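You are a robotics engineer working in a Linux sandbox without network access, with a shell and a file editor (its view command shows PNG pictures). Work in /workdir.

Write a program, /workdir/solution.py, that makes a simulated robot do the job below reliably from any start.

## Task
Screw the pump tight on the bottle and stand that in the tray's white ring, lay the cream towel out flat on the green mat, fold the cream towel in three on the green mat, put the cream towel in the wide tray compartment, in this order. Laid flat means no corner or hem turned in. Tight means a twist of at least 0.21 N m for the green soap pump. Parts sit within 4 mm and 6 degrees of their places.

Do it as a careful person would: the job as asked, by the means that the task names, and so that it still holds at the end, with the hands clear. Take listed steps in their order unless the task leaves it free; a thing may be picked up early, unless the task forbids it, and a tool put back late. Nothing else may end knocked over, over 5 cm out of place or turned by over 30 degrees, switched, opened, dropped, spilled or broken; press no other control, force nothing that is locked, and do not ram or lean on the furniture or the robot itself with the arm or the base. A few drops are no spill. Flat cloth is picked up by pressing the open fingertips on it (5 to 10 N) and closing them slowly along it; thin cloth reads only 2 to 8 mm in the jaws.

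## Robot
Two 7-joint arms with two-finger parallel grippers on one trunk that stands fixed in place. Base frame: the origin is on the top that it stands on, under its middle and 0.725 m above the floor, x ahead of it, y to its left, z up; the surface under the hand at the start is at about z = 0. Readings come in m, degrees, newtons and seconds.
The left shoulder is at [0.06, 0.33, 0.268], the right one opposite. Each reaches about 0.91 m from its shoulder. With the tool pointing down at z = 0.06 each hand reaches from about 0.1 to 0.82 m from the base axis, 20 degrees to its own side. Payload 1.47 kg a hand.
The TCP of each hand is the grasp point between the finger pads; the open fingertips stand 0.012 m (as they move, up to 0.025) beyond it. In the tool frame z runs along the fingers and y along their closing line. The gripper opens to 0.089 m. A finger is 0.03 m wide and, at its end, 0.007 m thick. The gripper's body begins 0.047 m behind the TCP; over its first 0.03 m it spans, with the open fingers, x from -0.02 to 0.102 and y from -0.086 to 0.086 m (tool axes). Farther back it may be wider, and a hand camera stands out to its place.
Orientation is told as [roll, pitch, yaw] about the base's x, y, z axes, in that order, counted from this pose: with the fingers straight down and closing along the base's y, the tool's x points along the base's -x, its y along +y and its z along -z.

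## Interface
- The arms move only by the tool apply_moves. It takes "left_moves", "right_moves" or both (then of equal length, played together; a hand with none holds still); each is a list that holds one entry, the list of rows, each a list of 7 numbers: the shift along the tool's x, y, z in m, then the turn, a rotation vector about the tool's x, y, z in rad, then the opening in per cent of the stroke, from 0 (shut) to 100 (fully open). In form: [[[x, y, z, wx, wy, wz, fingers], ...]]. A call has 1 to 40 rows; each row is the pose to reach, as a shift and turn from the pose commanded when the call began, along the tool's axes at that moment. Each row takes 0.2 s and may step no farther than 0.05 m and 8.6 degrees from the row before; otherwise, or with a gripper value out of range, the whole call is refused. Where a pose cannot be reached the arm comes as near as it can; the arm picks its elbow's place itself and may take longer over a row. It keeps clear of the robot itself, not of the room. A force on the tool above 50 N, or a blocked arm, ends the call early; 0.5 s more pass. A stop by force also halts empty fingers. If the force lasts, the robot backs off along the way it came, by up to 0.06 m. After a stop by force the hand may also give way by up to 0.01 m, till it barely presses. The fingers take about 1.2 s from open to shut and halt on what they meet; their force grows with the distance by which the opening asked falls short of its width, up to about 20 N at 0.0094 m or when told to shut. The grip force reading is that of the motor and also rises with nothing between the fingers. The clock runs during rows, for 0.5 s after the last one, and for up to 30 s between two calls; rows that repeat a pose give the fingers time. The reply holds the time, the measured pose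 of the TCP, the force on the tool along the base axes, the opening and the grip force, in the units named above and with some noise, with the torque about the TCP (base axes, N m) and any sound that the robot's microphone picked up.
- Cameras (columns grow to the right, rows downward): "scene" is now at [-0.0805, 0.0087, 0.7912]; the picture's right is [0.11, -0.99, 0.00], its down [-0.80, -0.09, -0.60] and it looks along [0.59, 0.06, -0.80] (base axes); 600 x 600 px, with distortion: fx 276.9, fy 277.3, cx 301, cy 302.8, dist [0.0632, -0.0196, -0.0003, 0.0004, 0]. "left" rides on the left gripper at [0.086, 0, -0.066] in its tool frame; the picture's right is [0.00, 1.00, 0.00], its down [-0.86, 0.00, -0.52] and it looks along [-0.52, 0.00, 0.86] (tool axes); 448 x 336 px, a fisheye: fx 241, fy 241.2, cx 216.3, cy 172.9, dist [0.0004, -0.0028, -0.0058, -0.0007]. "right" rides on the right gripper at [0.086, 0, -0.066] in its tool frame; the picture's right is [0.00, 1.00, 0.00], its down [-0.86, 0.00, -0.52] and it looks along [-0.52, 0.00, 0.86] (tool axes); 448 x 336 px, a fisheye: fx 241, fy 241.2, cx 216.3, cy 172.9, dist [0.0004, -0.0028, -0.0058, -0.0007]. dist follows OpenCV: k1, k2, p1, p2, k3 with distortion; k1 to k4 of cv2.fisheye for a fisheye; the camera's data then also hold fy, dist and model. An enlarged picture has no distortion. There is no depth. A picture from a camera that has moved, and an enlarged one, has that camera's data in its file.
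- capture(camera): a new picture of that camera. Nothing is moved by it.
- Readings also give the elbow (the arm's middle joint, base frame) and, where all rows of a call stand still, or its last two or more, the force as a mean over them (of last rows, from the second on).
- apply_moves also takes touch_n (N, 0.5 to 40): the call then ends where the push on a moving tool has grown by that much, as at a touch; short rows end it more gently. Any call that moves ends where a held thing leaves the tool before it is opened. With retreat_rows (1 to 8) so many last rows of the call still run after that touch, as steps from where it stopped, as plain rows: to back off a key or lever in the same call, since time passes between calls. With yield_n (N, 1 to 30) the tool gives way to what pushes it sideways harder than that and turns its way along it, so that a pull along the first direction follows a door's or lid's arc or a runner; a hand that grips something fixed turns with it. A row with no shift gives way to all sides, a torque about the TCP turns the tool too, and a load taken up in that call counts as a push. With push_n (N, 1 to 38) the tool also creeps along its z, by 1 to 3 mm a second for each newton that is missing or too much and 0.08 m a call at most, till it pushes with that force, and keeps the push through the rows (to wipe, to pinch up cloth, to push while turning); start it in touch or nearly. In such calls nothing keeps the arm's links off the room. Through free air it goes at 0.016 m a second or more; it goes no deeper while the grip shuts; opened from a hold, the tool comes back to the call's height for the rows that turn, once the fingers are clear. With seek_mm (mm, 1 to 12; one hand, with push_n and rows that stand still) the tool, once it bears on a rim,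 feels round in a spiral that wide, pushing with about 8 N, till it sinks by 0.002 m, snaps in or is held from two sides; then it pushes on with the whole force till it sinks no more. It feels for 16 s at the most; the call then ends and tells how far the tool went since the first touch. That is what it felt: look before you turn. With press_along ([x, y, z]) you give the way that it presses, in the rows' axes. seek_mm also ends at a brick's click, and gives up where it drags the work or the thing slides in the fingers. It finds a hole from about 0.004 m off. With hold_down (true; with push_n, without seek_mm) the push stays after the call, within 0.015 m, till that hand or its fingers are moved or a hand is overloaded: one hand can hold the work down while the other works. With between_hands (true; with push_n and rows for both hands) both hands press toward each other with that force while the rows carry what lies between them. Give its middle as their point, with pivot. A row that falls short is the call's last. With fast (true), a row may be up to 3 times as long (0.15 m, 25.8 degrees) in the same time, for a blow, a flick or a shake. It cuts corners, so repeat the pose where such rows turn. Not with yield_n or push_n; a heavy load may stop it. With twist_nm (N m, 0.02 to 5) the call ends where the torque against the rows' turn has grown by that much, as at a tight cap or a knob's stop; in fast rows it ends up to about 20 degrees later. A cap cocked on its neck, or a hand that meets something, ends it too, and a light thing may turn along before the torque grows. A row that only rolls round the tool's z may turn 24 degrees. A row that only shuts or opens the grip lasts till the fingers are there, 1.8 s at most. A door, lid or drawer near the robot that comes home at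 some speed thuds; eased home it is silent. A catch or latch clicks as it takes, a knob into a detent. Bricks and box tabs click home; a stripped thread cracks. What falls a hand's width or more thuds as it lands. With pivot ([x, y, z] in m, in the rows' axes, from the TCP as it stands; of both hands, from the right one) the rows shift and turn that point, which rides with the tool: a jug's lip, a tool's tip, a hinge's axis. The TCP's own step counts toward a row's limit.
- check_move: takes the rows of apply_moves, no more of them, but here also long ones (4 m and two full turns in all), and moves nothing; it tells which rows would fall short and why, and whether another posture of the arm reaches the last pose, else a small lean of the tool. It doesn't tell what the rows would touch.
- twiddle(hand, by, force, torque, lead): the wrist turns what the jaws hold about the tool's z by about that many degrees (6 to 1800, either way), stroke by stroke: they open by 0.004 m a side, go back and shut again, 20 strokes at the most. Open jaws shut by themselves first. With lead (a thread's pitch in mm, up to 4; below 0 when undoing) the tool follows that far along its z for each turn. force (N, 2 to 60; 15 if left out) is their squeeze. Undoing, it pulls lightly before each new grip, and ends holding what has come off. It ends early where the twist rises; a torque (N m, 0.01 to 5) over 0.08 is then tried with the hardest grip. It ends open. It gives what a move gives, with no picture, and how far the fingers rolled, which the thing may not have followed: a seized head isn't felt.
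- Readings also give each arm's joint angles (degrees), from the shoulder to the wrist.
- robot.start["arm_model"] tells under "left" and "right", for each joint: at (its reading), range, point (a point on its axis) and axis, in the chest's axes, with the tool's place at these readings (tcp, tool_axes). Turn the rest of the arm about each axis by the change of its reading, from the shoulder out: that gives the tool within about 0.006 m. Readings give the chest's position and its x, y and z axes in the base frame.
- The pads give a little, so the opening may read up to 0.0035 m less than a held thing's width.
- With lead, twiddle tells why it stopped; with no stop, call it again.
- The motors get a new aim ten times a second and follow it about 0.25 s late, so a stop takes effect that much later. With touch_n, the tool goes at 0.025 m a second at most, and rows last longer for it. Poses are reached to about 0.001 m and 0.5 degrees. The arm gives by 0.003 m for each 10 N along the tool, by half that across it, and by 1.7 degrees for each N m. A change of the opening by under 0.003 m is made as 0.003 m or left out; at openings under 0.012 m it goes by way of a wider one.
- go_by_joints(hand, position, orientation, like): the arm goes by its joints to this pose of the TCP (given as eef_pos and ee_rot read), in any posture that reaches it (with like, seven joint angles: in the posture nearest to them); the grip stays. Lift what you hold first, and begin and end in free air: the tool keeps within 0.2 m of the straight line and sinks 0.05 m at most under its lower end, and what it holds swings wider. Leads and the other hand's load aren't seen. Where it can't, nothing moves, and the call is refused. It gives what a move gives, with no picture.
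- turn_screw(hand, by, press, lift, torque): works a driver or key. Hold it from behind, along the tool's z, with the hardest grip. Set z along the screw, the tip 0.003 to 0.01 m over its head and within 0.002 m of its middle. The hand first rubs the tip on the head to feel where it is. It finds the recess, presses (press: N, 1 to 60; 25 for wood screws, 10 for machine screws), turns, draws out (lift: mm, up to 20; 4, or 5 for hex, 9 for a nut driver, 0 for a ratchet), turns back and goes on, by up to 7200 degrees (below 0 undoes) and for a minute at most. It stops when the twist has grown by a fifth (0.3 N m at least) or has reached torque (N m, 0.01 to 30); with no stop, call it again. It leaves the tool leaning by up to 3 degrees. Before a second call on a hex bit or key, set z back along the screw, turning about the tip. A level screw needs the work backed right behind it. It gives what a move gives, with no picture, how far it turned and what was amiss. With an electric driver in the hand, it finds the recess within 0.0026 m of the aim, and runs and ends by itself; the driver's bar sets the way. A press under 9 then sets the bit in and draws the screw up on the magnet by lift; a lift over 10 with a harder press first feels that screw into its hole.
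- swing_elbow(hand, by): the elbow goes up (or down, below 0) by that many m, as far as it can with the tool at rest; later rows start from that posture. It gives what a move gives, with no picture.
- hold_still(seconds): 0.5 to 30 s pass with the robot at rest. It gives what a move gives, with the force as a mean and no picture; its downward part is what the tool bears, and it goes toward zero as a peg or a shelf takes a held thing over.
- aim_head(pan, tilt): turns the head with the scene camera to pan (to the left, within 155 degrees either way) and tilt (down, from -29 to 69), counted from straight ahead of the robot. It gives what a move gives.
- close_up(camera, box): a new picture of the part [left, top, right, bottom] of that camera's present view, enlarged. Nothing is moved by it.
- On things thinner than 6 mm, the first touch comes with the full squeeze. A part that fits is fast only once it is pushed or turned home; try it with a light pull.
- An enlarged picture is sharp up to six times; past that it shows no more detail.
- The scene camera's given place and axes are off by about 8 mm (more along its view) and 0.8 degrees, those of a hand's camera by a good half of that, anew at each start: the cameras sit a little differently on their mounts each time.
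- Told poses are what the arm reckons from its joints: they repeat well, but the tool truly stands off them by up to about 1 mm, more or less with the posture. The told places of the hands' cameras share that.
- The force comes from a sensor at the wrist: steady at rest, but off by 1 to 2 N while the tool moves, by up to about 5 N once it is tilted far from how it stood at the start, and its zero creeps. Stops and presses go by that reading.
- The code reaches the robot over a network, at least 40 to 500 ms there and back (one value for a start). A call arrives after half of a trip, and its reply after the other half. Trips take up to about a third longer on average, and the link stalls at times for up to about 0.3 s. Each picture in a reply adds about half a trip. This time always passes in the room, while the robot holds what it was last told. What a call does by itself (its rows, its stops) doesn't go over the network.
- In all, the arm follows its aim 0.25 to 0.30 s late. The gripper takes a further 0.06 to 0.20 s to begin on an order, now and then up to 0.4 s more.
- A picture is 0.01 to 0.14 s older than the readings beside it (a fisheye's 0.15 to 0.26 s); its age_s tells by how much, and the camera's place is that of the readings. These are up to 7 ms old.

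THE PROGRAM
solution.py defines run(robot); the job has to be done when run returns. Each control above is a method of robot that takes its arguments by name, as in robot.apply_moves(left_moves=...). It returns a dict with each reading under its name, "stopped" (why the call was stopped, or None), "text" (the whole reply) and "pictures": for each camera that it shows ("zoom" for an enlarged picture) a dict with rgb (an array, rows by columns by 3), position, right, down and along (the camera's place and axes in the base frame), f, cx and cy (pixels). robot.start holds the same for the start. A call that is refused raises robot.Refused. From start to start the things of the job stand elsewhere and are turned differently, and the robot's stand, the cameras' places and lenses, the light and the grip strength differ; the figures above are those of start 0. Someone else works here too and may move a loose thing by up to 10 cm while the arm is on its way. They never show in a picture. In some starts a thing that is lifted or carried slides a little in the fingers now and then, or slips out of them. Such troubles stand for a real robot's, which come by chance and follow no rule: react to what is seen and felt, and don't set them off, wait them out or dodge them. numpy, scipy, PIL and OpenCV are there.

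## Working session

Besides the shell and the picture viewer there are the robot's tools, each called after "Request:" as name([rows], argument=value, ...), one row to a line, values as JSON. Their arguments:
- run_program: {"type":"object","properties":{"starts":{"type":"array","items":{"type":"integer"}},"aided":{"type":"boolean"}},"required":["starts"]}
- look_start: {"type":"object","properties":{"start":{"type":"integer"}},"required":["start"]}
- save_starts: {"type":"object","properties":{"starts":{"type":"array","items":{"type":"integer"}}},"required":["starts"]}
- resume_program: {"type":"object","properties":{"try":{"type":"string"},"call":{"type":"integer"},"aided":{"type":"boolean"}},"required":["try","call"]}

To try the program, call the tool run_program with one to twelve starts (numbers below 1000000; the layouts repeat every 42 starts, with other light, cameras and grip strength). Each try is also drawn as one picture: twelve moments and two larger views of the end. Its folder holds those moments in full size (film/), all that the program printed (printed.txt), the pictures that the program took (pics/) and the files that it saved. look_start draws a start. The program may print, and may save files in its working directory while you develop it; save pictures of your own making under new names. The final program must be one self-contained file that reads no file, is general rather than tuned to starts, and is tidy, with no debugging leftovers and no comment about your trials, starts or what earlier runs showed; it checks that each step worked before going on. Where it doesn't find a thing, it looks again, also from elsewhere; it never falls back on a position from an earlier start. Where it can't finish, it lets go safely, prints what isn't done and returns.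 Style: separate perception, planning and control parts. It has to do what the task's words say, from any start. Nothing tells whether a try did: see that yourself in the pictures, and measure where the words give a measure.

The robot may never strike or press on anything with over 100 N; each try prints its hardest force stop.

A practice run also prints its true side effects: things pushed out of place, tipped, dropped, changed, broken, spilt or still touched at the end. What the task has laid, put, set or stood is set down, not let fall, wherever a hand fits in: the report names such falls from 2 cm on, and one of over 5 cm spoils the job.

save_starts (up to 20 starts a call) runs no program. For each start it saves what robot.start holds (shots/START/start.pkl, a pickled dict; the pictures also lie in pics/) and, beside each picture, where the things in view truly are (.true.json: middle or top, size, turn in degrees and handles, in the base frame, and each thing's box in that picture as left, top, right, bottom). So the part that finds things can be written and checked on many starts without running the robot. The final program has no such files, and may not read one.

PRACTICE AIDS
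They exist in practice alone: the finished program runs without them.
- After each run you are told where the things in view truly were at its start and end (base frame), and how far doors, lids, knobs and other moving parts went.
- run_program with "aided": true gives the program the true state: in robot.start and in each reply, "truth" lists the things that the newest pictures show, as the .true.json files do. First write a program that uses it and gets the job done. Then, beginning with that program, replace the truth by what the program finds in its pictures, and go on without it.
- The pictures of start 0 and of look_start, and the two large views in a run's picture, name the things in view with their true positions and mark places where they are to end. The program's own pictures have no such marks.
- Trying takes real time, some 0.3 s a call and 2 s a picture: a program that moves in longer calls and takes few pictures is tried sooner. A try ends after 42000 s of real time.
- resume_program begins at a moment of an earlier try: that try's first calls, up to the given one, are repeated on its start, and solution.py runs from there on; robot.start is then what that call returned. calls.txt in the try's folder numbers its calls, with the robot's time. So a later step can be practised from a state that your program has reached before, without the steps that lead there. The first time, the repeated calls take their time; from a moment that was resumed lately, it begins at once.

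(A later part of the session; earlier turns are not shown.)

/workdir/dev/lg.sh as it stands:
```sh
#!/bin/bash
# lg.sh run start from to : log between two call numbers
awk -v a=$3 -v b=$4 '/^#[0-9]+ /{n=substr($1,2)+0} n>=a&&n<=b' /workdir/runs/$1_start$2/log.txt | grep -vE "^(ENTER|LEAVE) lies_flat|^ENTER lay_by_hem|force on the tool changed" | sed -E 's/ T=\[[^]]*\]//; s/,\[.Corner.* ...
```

```bash
cd /workdir && cat dev/pmock.py; cat dev/check.py
```

```text
# dry run of the pump job on the kinematic mock: pmock.py tilt shift start...
exec(open('/workdir/dev/mock.py').read())
import time,warnings; warnings.filterwarnings('ignore')
def dry(s,tilt,shift):
    m,rig,eyes,cl,T=setup(s); room=rig.planner.room; room.things={}; rng=np.random.default_rng(s)
    P=T['green soap pump']; a=heading(P['yaw']+90); a=a*np.sign(a@heading(T['washstand tray']['yaw']))
    W=dict(pump=Pump(np.array(P['centre'])+0.031*a,np.column_stack([np.cross(UP,a),UP,a]) ,0.9),foot=at_height(T['ribbed bottle']['centre'],0.005),by=None,holder=None,joined=False)
    if shift:
        comp=compartment(room.tray)
        for _ in range(200):
            d=at_height(rng.uniform(-0.1,0.1,2),0); k=rng.integers(2); p=W['pump'].collar+d*k; f=W['foot']+d*(1-k)
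            if np.linalg.norm(d)<0.1 and room.tray.distance(f)<-0.035 and room.tray.distance(np.array([p+0.04*a,p-0.085*a])).max()<-0.02 and min(np.linalg.norm((p+t*a-f)[:2]) for t in(-0.08,-0.04,0,0.04))>0.06: break
        W['pump']=Pump(p,W['pump'].axes,0.9); W['foot']=f
    ring=room.tray.world(*RING_IN_TRAY,TRAY_FLOOR); real=m.apply_moves
    def pump():
        if W['by']: p=W['held'].pump(m.pose(W['by'])); W['pump']=Pump(p.collar,p.axes,0.9)
        return W['pump']
    def apply_moves(twist_nm=None,**k):
        pump(); r=real(**k)
        for h in HANDS:
            if h+'_moves' not in k: continue
            g=k[h+'_moves'][0][-1][6]; pos,ax=m.pose(h)
            if g>0 and W['by']==h:
                p=pump(); W['by']=None
                if not W['holder'] and not W['joined']: W['pump']=Pump(at_height(p.collar,room.floor(p.collar)[2]+0.0145),p.axes,0.9)
            if g>0 and W['holder']==h: W['holder']=None
            if g==0:
                d=np.linalg.norm(pos-pump().collar)
                if W['by']==h or (d<0.03 and W['holder']!=h):
                    if W['by']!=h:
                        p=pump()
                        if not p.upright: p=Pump(p.collar,turn(ax[:,1],-tilt)@p.axes)
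                        W['by']=h; W['held']=Held((pos,ax),p)
                    m.g[h]=0.029
                elif d<0.07: m.g[h]=0.047; W['holder']=h
        return m.reply(r['stopped'],r['text'])
    m.apply_moves=apply_moves
    globals()['fit_pump']=lambda *a,**k:pump()
    eyes.pump_view=lambda *a:None; eyes.ring_near=lambda *a:ring; eyes.neck_near=lambda *a,**k:W['foot']; eyes.pump_near=lambda *a:pump()
    def bottle_near(h,spot): return W['foot'] if eyes.visit(h,W['foot']+UP*NECK_HEIGHT,0.22) else None
    eyes.bottle_near=bottle_near
    eyes.picture=lambda *a:painted(m.start,room,[np.array(c)*[1,1,0] for c in Box(T['cream towel']['centre'],0,[0.22,0.22]).corners()])
    D=Dispenser(rig,eyes); D.upright_pump=lambda *a:pump()
    def press(h,axes,point,clearance=0.003,force=6):
        z=W['foot'][2]+COLLAR_ON_THREAD if not D.tight else point[2] if force==3 else ring[2]+COLLAR_SEATED
        rig.carry(h,D.held.upright(at_height(point,z),axes)); W['joined']=True; return at_height(point,z)
    D.press=press
    def tighten(h): rig.set_fingers([h],45,0); D.roll(h,178,8,pitch=0); rig.set_fingers([h],100); D.roll(h,-178,8,pitch=0); D.held.axes=turn([0,0,1],180)@D.held.axes; rig.set_fingers([h],0); D.roll(h,rng.uniform(10,170),8,pitch=0)
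    D.tighten=tighten
    out=[]; globals()['print']=lambda *a:out.append(a[-1]); t0=time.time()
    try: D.run(); res='ok'
    except Failure as e:
        import traceback; res='FAIL '+str(e)+' '+'>'.join(f.name for f in traceback.extract_tb(e.__traceback__)[2:])
    del globals()['print']
    print(s,res,f'noz {abs(wrap(room.nozzle+room.tray.yaw-bearing(ring-room.mat.centre))):.0f} near {room.mat.distance(ring):.2f}',f't={m.t:.0f} cpu={time.time()-t0:.0f}',[str(o)+':'+'>'.join(f.name for f in __import__('traceback').extract_tb(o.__traceback__)[2:-1]) for o in out][:3],m.short[:2],flush=True)
if __name__=='__main__':
    for s in sys.argv[3:]: dry(int(s),float(sys.argv[1]),int(sys.argv[2]))
# check.py run out starts... : from the try's own pictures: towel flat, after each fold, at the end
import sys,os
exec(open('/workdir/dev/off.py').read())
def views(d):
    out=[]
    for f in sorted(glob.glob(d+'/pics/*_zoom.json'),key=lambda f:int(os.path.basename(f).split('_')[0])):
        j=json.load(open(f))
        if j['position'][2]<0.7 or j['position'][0]>0.05 or j['f']>1100: continue
        j['rgb']=cv2.imread(f[:-4]+'png')[:,:,::-1].copy(); out.append((os.path.basename(f).split('_')[0],j))
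    return out
def row(d,size=300):
    V=views(d); whole=sorted(glob.glob(d+'/pics/*_scene.json'))[-1]; j=json.load(open(whole)); j['rgb']=cv2.imread(whole[:-4]+'png')[:,:,::-1].copy(); cast=colour_cast([Picture(j)])
    O=[]
    for n,j in V[::-1]:
        p=Picture(j,cast); ray=p.axes@[(j['rgb'].shape[1]/2-j['cx'])/j['f'],(j['rgb'].shape[0]/2-j['cy'])/j['f'],1]; c=p.position-ray*p.position[2]/ray[2]
        o=Outline(p,c,0.008,lambda P:behind_balls(p.position,P,(POLE_BALLS+[0,0,0,0.012])[:-2]),lambda P:np.linalg.norm(P-c,axis=-1)<0.22)
        if not len(o.points): continue
        m=o.points.mean(0)
        if O and abs(O[-1][1]-o.share)<0.08 and np.linalg.norm(O[-1][2]-m)<0.06: continue
        O.append((n,o.share,m,p))
        if o.share>0.9 or len(O)==4: break
    T=[]
    for n,share,m,p in O[::-1]:
        r=0.26 if share>0.8 else 0.2
        v=TopView(p,m,r,2*r/size,0.008); im=np.ascontiguousarray(np.clip(v.colours*200/np.percentile(v.colours,93),0,255).astype(np.uint8)[::-1,::-1,::-1][:size,:size])
        cv2.putText(im,f"{d.split('start')[1]} pic{n} {share:.2f}",(2,12),0,0.45,(0,255,255),1); T.append(im)
    return np.hstack([np.zeros((size,size,3),np.uint8)]*(4-len(T))+T)
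R=[row(f'/workdir/runs/{sys.argv[1]}_start{s}') for s in sys.argv[3:]]
cv2.imwrite(sys.argv[2],np.vstack(R))
```

```bash
cd /workdir && for d in runs/027_* runs/026_* runs/025_*; do echo "== $d"; awk '/^ENTER stand_in_ring/{f=1} /^LEAVE stand_in_ring/{f=0} f' $d/log.txt | grep -E "touch_n|RAISE" | sed -E 's/ r=\[.*//; s/ apply//; s/ t=[^ ]*//' | tr '\n' ';' | cut -c1-420; echo; done
```

```text
== runs/027_start252
#115 {'touch_n': 3.0} r p=[0.5958,-0.3086,0.1185];#116 {'touch_n': 6.0} r p=[0.6079,-0.3116,0.1084];

== runs/027_start253
#115 {'touch_n': 3.0} r p=[0.5085,-0.003,0.1189];#116 {'touch_n': 6.0} r p=[0.4967,-0.0004,0.1092];

== runs/027_start257
#112 {'touch_n': 3.0} r p=[0.4975,-0.0416,0.118];#113 {'touch_n': 6.0} r p=[0.4867,-0.0368,0.1132];#114 {'touch_n': 6.0} r p=[0.4884,-0.0341,0.1142];#115 {'touch_n': 6.0} r p=[0.484,-0.0343,0.1144];#116 {'touch_n': 6.0} r p=[0.4881,-0.0381,0.1081];

== runs/027_start258
#120 {'touch_n': 3.0} r p=[0.3869,-0.4483,0.1184];#121 {'touch_n': 6.0} r p=[0.3978,-0.4525,0.1124];

== runs/027_start263
#118 {'touch_n': 3.0} r p=[0.3302,0.0432,0.1178];#119 {'touch_n': 6.0} r p=[0.3315,0.0554,0.1078];

== runs/027_start269
#120 {'touch_n': 3.0} r p=[0.4413,-0.0569,0.1194];#121 {'touch_n': 6.0} r p=[0.4301,-0.051,0.1096];

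== runs/027_start271
#278 {'touch_n': 3.0} r p=[0.3476,-0.095,0.1097];#283 {'touch_n': 3.0} r p=[0.3477,-0.0945,0.1095];#288 {'touch_n': 3.0} r p=[0.3474,-0.0943,0.1097];RAISE stand_in_ring Mishap('the bottle does not go into the ring');#294 {'touch_n': 2.5} r p=[0.5241,-0.1206,0.0978];#312 {'touch_n': 6} r p=[0.5832,-0.0569,0.0334];RAISE pick Mishap('the fingers missed the collar');#333 {'touch_n': 6} r p=[0.5805,-0.0549,0.0343];RAISE p

== runs/027_start277
#159 {'touch_n': 3.0} r p=[0.5541,-0.3057,0.1182];#160 {'touch_n': 6.0} r p=[0.5617,-0.298,0.1083];

== runs/027_start279
#152 {'touch_n': 3.0} r p=[0.3735,-0.1388,0.1181];#153 {'touch_n': 6.0} r p=[0.3672,-0.15,0.1082];

== runs/027_start284
#110 {'touch_n': 3.0} r p=[0.4125,-0.3978,0.1182];#111 {'touch_n': 6.0} r p=[0.4144,-0.4101,0.1083];

== runs/027_start288
#112 {'touch_n': 3.0} r p=[0.4289,-0.2009,0.1179];#113 {'touch_n': 6.0} r p=[0.4353,-0.2116,0.1077];

== runs/027_start293
#115 {'touch_n': 3.0} r p=[0.4004,0.0156,0.1188];#116 {'touch_n': 6.0} r p=[0.3965,0.0031,0.1087];

== runs/026_start215
#174 {'touch_n': 3.0} r p=[0.4999,-0.0429,0.1181];#175 {'touch_n': 6.0} r p=[0.4894,-0.0382,0.1083];

== runs/026_start220
#131 {'touch_n': 3.0} l p=[0.4788,0.166,0.1157];#132 {'touch_n': 6.0} l p=[0.4663,0.1672,0.1059];

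== runs/026_start221
#163 {'touch_n': 3.0} r p=[0.3296,0.0428,0.1187];#164 {'touch_n': 6.0} r p=[0.3304,0.0549,0.1087];

== runs/026_start222
#150 {'touch_n': 3.0} r p=[0.3753,-0.2682,0.1179];#151 {'touch_n': 6.0} r p=[0.3736,-0.2556,0.1078];

== runs/026_start225
#116 {'touch_n': 3.0} r p=[0.6442,-0.1729,0.1189];#117 {'touch_n': 6.0} r p=[0.6554,-0.1652,0.109];

== runs/026_start227
#128 {'touch_n': 3.0} r p=[0.4406,-0.0551,0.1174];#129 {'touch_n': 6.0} r p=[0.4295,-0.0491,0.1077];

== runs/026_start229
#121 {'touch_n': 3.0} r p=[0.3508,-0.1133,0.1168];#122 {'touch_n': 6.0} r p=[0.3405,-0.1209,0.1069];

== runs/026_start234
#118 {'touch_n': 3.0} r p=[0.361,-0.2816,0.1175];#119 {'touch_n': 6.0} r p=[0.3613,-0.2943,0.1077];

== runs/026_start237
#120 {'touch_n': 3.0} r p=[0.375,-0.1402,0.118];#121 {'touch_n': 6.0} r p=[0.3685,-0.15,0.1145];#122 {'touch_n': 6.0} r p=[0.372,-0.1497,0.1169];#123 {'touch_n': 6.0} r p=[0.3691,-0.1465,0.1164];#124 {'touch_n': 6.0} r p=[0.3685,-0.1528,0.1141];#125 {'touch_n': 6.0} r p=[0.3648,-0.1489,0.1139];#126 {'touch_n': 6.0} r p=[0.3716,-0.154,0.1166];#127 {'touch_n': 6.0} r p=[0.3649,-0.1525,0.1079];

== runs/026_start240
#163 {'touch_n': 3.0} r p=[0.4242,-0.2483,0.1177];#164 {'touch_n': 6.0} r p=[0.4181,-0.2369,0.1076];

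== runs/026_start246
#113 {'touch_n': 3.0} r p=[0.4292,-0.2012,0.1158];#114 {'touch_n': 6.0} r p=[0.4347,-0.2118,0.1061];

== runs/026_start251
#125 {'touch_n': 3.0} r p=[0.4009,0.0146,0.1173];#126 {'touch_n': 6.0} r p=[0.3965,0.0011,0.1073];

== runs/025_start126
#111 {'touch_n': 3.0} r p=[0.5983,-0.3075,0.1187];#112 {'touch_n': 6.0} r p=[0.6104,-0.3121,0.1086];

== runs/025_start127
#117 {'touch_n': 3.0} r p=[0.5069,-0.0045,0.1173];#118 {'touch_n': 6.0} r p=[0.496,-0.0026,0.1078];

== runs/025_start128
#129 {'touch_n': 3.0} r p=[0.2412,-0.3624,0.1174];#130 {'touch_n': 6.0} r p=[0.2388,-0.3741,0.1074];

== runs/025_start131
#111 {'touch_n': 3.0} r p=[0.4973,-0.0431,0.1188];#112 {'touch_n': 6.0} r p=[0.4868,-0.0373,0.1093];

== runs/025_start136
#120 {'touch_n': 3.0} l p=[0.4782,0.166,0.1183];#121 {'touch_n': 6.0} l p=[0.4663,0.1676,0.1086];

== runs/025_start137
#120 {'touch_n': 3.0} r p=[0.3298,0.0442,0.1182];#121 {'touch_n': 6.0} r p=[0.3309,0.0555,0.1081];

== runs/025_start143
#113 {'touch_n': 3.0} r p=[0.4381,-0.0533,0.1166];#114 {'touch_n': 6.0} r p=[0.4283,-0.0477,0.1067];

== runs/025_start145
#119 {'touch_n': 3.0} r p=[0.3498,-0.1139,0.1177];#120 {'touch_n': 6.0} r p=[0.3402,-0.1204,0.1077];

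== runs/025_start153
#113 {'touch_n': 3.0} r p=[0.3726,-0.1388,0.1177];#114 {'touch_n': 6.0} r p=[0.3663,-0.1493,0.1081];

== runs/025_start154
#121 {'touch_n': 3.0} r p=[0.3215,-0.4029,0.118];#122 {'touch_n': 6.0} r p=[0.3264,-0.4127,0.1084];

== runs/025_start162
#115 {'touch_n': 3.0} r p=[0.4278,-0.2022,0.1167];#116 {'touch_n': 6.0} r p=[0.4347,-0.2117,0.1123];#117 {'touch_n': 6.0} r p=[0.4324,-0.2143,0.1066];

== runs/025_start167
#123 {'touch_n': 3.0} r p=[0.3988,0.011,0.1166];#124 {'touch_n': 6.0} r p=[0.3949,0.0004,0.107];
```

```bash
cd /workdir && dev/lg.sh 027 271 225 296 200 | grep -v "^      >>" | cut -c1-200 | tail -95; cat runs/027_start271/printed.txt | head -40
```

```text
#229 go_by  t=352.9 r [0.5303,-0.1045,0.3573] r=[0.1,0.0,-112.4] F=[-0.6,0.2,-0.3] g=0.0888/0.1
#230 check_move every row is in reach
#231 apply  t=354.1 r [0.5292,-0.1057,0.3577] r=[0.0,0.1,-112.4] F=[0.0,0.4,0.0] g=0.0888/0.1
#232 close_up {'camera': 'right', 'box': [163, 103, 269, 210]}
#233 apply  t=355.8 r [0.5297,-0.1054,0.292] r=[0.0,0.1,-112.4] F=[-0.2,0.3,0.1] g=0.0888/0.0
#234 close_up {'camera': 'right', 'box': [141, 138, 289, 287]}
#235 apply  t=362.4 r [0.5315,-0.1046,0.2534] r=[0.2,0.1,69.8] F=[0.0,0.3,0.3] g=0.0888/0.0
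LEAVE take_from_above None
ENTER tighten (right)
#236 hold_ {'seconds': 0.8} t=363.8 l [0.5282,-0.1009,0.1838] r=[53.7,-89.7,-128.9] F=[-2.9,-2.2,-1.4] g=0.0472/23.4
#236 hold_ {'seconds': 0.8} t=363.8 r [0.5324,-0.1048,0.2534] r=[0.2,0.1,69.8] F=[-0.1,0.3,0.2] g=0.0888/0.0
#237 apply  t=366.1 r [0.5311,-0.1038,0.2534] r=[0.3,0.1,69.9] F=[-2.8,1.2,1.1] g=0.0291/26.8
#238 apply {'twist_nm': 0.15} t=369.6 r [0.5312,-0.1051,0.253] r=[-0.2,0.0,-15.6] F=[-2.5,-1.0,1.1] g=0.0291/26.8
#239 apply  t=371.5 r [0.5318,-0.1048,0.2523] r=[-0.2,-0.1,-15.2] F=[-0.3,0.5,0.1] g=0.0883/0.0
#240 apply  t=373.9 r [0.5316,-0.105,0.252] r=[0.0,-0.1,164.8] F=[-0.2,0.5,0.4] g=0.0883/0.1
#241 hold_ {'seconds': 0.8} t=375.3 l [0.5289,-0.1006,0.1842] r=[53.6,-89.7,-128.8] F=[-2.6,-2.3,-1.5] g=0.0467/23.3
#241 hold_ {'seconds': 0.8} t=375.3 r [0.5315,-0.105,0.2519] r=[0.1,-0.1,164.5] F=[0.0,0.5,0.2] g=0.0883/0.1
#242 apply  t=377.7 r [0.5316,-0.1055,0.2519] r=[0.2,-0.1,164.4] F=[-0.5,-1.6,0.3] g=0.0291/26.8
#243 apply {'twist_nm': 0.15} t=382.9 r [0.5313,-0.1045,0.2501] r=[-0.7,-0.1,-15.4] F=[-3.7,-2.0,1.4] g=0.0288/26.7
#244 apply  t=384.8 r [0.5317,-0.1045,0.2499] r=[-0.1,0.2,-15.5] F=[-0.2,0.3,0.3] g=0.0883/0.1
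#245 apply  t=387.2 r [0.5314,-0.1049,0.2494] r=[0.0,-0.2,164.8] F=[0.0,0.2,0.1] g=0.0883/0.1
#246 hold_ {'seconds': 0.8} t=388.6 l [0.5287,-0.1006,0.1841] r=[53.7,-89.7,-128.9] F=[-2.8,-2.2,-1.9] g=0.0467/22.7
#246 hold_ {'seconds': 0.8} t=388.6 r [0.5314,-0.1049,0.2497] r=[0.0,-0.1,164.5] F=[-0.1,0.3,0.2] g=0.0883/0.1
#247 apply  t=391.0 r [0.5313,-0.1054,0.2497] r=[0.1,-0.1,164.4] F=[-0.5,-1.9,0.5] g=0.0291/27.4
#248 apply {'twist_nm': 0.15} t=396.3 r [0.5311,-0.1053,0.248] r=[-0.7,0.0,-15.5] F=[-3.1,-1.2,0.4] g=0.0288/27.1
#249 apply  t=398.1 r [0.532,-0.1045,0.2475] r=[-0.2,0.3,-15.3] F=[-0.3,0.4,-0.1] g=0.0888/0.1
#250 apply  t=400.5 r [0.532,-0.1052,0.2477] r=[0.0,-0.2,165.1] F=[-0.1,0.5,0.2] g=0.0888/0.0
#251 hold_ {'seconds': 0.8} t=401.9 l [0.5285,-0.1008,0.1841] r=[53.8,-89.7,-129.0] F=[-2.8,-2.4,-1.9] g=0.0467/23.2
#251 hold_ {'seconds': 0.8} t=401.9 r [0.532,-0.1051,0.2479] r=[0.0,-0.1,164.8] F=[-0.2,0.5,0.4] g=0.0888/0.0
#252 apply  t=404.3 r [0.532,-0.1056,0.2479] r=[0.2,-0.1,164.8] F=[-0.6,-1.3,0.8] g=0.0291/27.2
#253 apply {'twist_nm': 0.15} t=407.0 r [0.5319,-0.1051,0.247] r=[-0.1,0.4,94.7] F=[-0.5,-0.5,0.5] g=0.0288/26.5
#254 apply  t=408.1 r [0.5318,-0.1051,0.2472] r=[-0.2,0.4,91.2] F=[-0.5,-0.4,0.3] g=0.0288/26.8
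ENTER twist (right)
#255 hold_ {'seconds': 0.6} t=409.3 l [0.5296,-0.0988,0.1839] r=[-82.1,-89.4,6.5] F=[-2.8,-2.0,-1.6] g=0.0467/23.2
#255 hold_ {'seconds': 0.6} t=409.3 r [0.5318,-0.1052,0.2472] r=[-0.2,0.4,91.2] F=[-0.3,-0.1,0.5] g=0.0288/26.8
LEAVE twist -0.04
#256 apply  t=410.3 r [0.5318,-0.1051,0.2471] r=[-0.4,0.4,87.4] F=[-0.5,0.0,0.3] g=0.0288/26.5
ENTER twist (right)
#257 hold_ {'seconds': 0.6} t=411.5 l [0.5297,-0.0988,0.1838] r=[-80.0,-89.4,4.3] F=[-2.4,-1.9,-1.6] g=0.0467/23.0
#257 hold_ {'seconds': 0.6} t=411.5 r [0.5318,-0.1051,0.2471] r=[-0.4,0.4,87.4] F=[-0.6,-0.2,0.3] g=0.0288/26.8
LEAVE twist 0
#258 apply  t=412.5 r [0.5317,-0.1051,0.247] r=[-0.5,0.4,83.5] F=[-1.0,0.1,0.1] g=0.0288/27.1
ENTER twist (right)
#259 hold_ {'seconds': 0.6} t=413.7 l [0.5297,-0.0988,0.1838] r=[-78.0,-89.4,2.1] F=[-2.4,-2.1,-1.6] g=0.0467/23.1
#259 hold_ {'seconds': 0.6} t=413.7 r [0.5317,-0.1051,0.247] r=[-0.5,0.4,83.4] F=[-1.0,0.1,0.2] g=0.0288/27.1
LEAVE twist 0.04
#260 apply  t=414.8 r [0.5315,-0.105,0.247] r=[-0.5,0.5,79.7] F=[-1.2,-0.2,0.3] g=0.0288/27.2
ENTER twist (right)
#261 hold_ {'seconds': 0.6} t=416.0 l [0.5297,-0.0988,0.1838] r=[-76.1,-89.4,0.2] F=[-2.5,-2.1,-1.6] g=0.0467/23.1
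#261 hold_ {'seconds': 0.6} t=416.0 r [0.5315,-0.105,0.2469] r=[-0.5,0.5,79.6] F=[-1.0,0.2,0.3] g=0.0288/26.8
LEAVE twist 0.1
#262 apply  t=417.0 r [0.5316,-0.105,0.2473] r=[-0.4,0.6,75.8] F=[-1.1,0.0,0.2] g=0.0288/27.7
ENTER twist (right)
#263 hold_ {'seconds': 0.6} t=418.2 l [0.5297,-0.0988,0.1839] r=[-76.7,-89.3,0.7] F=[-2.5,-1.9,-0.8] g=0.0467/22.5
#263 hold_ {'seconds': 0.6} t=418.2 r [0.5316,-0.1049,0.2471] r=[-0.4,0.5,75.8] F=[-1.0,0.1,0.2] g=0.0288/27.2
LEAVE twist 0.11
LEAVE tighten None
ENTER stand_in_ring (right)
#264 apply  t=420.6 l [0.5299,-0.0987,0.1837] r=[-86.8,-89.5,11.4] F=[-2.7,-2.5,-1.5] g=0.0888/0.2
#265 apply  t=422.1 l [0.5034,-0.0017,0.1844] r=[-83.9,-89.5,8.5] F=[-2.4,-2.5,-1.7] g=0.0888/0.0
#266 go_by  t=425.4 l [0.4955,0.33,0.7406] r=[-0.3,72.1,179.6] F=[-1.1,-2.8,-1.8] g=0.0888/0.0
#267 go_by  t=427.4 r [0.4389,-0.1941,0.1709] r=[17.4,11.7,57.6] F=[0.0,0.2,0.1] g=0.0288/26.5
#268 go_by_joints REFUSED it found no way there; nothing moved
#269 go_by_joints REFUSED it found no way there; nothing moved
#270 go_by_joints REFUSED it found no way there; nothing moved
#271 go_by_joints REFUSED it found no way there; nothing moved
#272 go_by  t=429.9 r [0.3642,-0.1132,0.1021] r=[28.1,5.2,76.7] F=[-0.4,-0.1,-0.1] g=0.0285/27.0
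#273 go_by  t=431.9 r [0.3263,-0.0189,0.1865] r=[0.0,-0.2,99.9] F=[-0.2,0.6,-0.4] g=0.0285/27.2
#274 check_move every row is in reach
#275 apply  t=433.2 r [0.3266,-0.0189,0.1858] r=[-0.5,0.1,99.9] F=[-0.2,0.4,-0.2] g=0.0285/26.4
#276 close_up {'camera': 'right', 'box': [159, 0, 274, 115]}
#277 apply  t=435.0 r [0.3394,-0.1033,0.1412] r=[-0.1,-0.2,100.0] F=[-0.3,0.5,-0.1] g=0.0285/26.8
#278 apply {'touch_n': 3.0} t=438.7 r [0.3476,-0.095,0.1097] r=[-0.1,-0.1,100.0] F=[-0.3,0.2,1.4] g=0.0285/26.3
#279 apply  t=440.1 r [0.3422,-0.1026,0.1515] r=[-0.1,-0.2,100.0] F=[-0.4,0.7,0.1] g=0.0285/26.5
#280 apply  t=442.0 r [0.323,-0.019,0.1857] r=[-0.4,0.0,100.4] F=[-0.3,0.4,-0.2] g=0.0285/27.2
#281 close_up {'camera': 'right', 'box': [159, 0, 274, 115]}
#282 apply  t=443.9 r [0.338,-0.1028,0.1414] r=[-0.5,0.0,100.0] F=[-0.2,0.5,-0.2] g=0.0285/26.8
#283 apply {'touch_n': 3.0} t=447.8 r [0.3477,-0.0945,0.1095] r=[0.0,-0.1,100.0] F=[-0.3,0.3,0.9] g=0.0285/26.9
#284 apply  t=449.0 r [0.339,-0.103,0.1515] r=[-0.1,-0.2,100.0] F=[-0.3,0.6,-0.4] g=0.0285/26.4
#285 apply  t=450.9 r [0.3237,-0.0183,0.1862] r=[-0.1,-0.2,100.0] F=[-0.4,0.2,-0.1] g=0.0285/26.8
#286 close_up {'camera': 'right', 'box': [158, 0, 273, 115]}
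#287 apply  t=452.7 r [0.338,-0.1022,0.1411] r=[-0.4,-0.1,100.0] F=[-0.2,0.5,-0.1] g=0.0285/26.8
#288 apply {'touch_n': 3.0} t=456.6 r [0.3474,-0.0943,0.1097] r=[-0.4,0.0,100.0] F=[-0.6,0.3,1.1] g=0.0285/26.6
#289 apply  t=457.8 r [0.3386,-0.1023,0.1513] r=[0.1,-0.3,100.0] F=[-0.2,0.4,-0.4] g=0.0285/26.4
RAISE stand_in_ring Mishap('the bottle does not go into the ring')
ENTER put_back ()
#290 apply  t=460.2 l [0.4957,0.3296,0.7398] r=[-0.1,72.0,179.7] F=[-1.1,-2.6,-1.7] g=0.0883/0.1
#291 go_by  t=462.0 r [0.5242,-0.1224,0.221] r=[0.1,-0.4,99.7] F=[-0.4,0.6,-0.1] g=0.0285/27.0
#292 check_move every row is in reach
#293 apply  t=463.7 r [0.5241,-0.1221,0.1288] r=[0.1,-0.2,100.1] F=[0.1,0.3,0.3] g=0.0285/26.5
#294 apply {'touch_n': 2.5} t=466.8 r [0.5241,-0.1206,0.0978] r=[0.1,-0.1,100.2] F=[-0.7,0.9,1.1] g=0.0285/26.9
#295 apply  t=468.9 r [0.5241,-0.1207,0.0976] r=[0.1,-0.1,100.2] F=[-0.3,0.6,0.4] g=0.0888/0.1
#296 apply  t=470.5 r [0.5238,-0.1216,0.2198] r=[0.1,-0.2,100.2] F=[-0.3,0.6,0.1] g=0.0888/0.1
LEAVE put_back None
ENTER find_ring ()
trying the pump again: a pose was out of reach
trying the pump again: the left arm finds no way
trying the pump again: the left arm finds no way
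trying the pump again: the left arm finds no way
trying the pump again: the left arm finds no way
trying the pump again: the left arm finds no way
trying the pump again: the left arm finds no way
trying the pump again: the left arm finds no way
PUMP EXC Failure('the pump could not be screwed on and stood in the ring')
trying the pump again: the pump is no longer where it was seen
trying the pump again: the pump is no longer where it was seen
trying the pump again: the pump is no longer where it was seen
trying the pump again: the pump has slipped
trying the pump again: the bottle does not go into the ring
trying the pump again: the fingers missed the collar
trying the pump again: the fingers missed the collar
EXC RuntimeError('limit')
```

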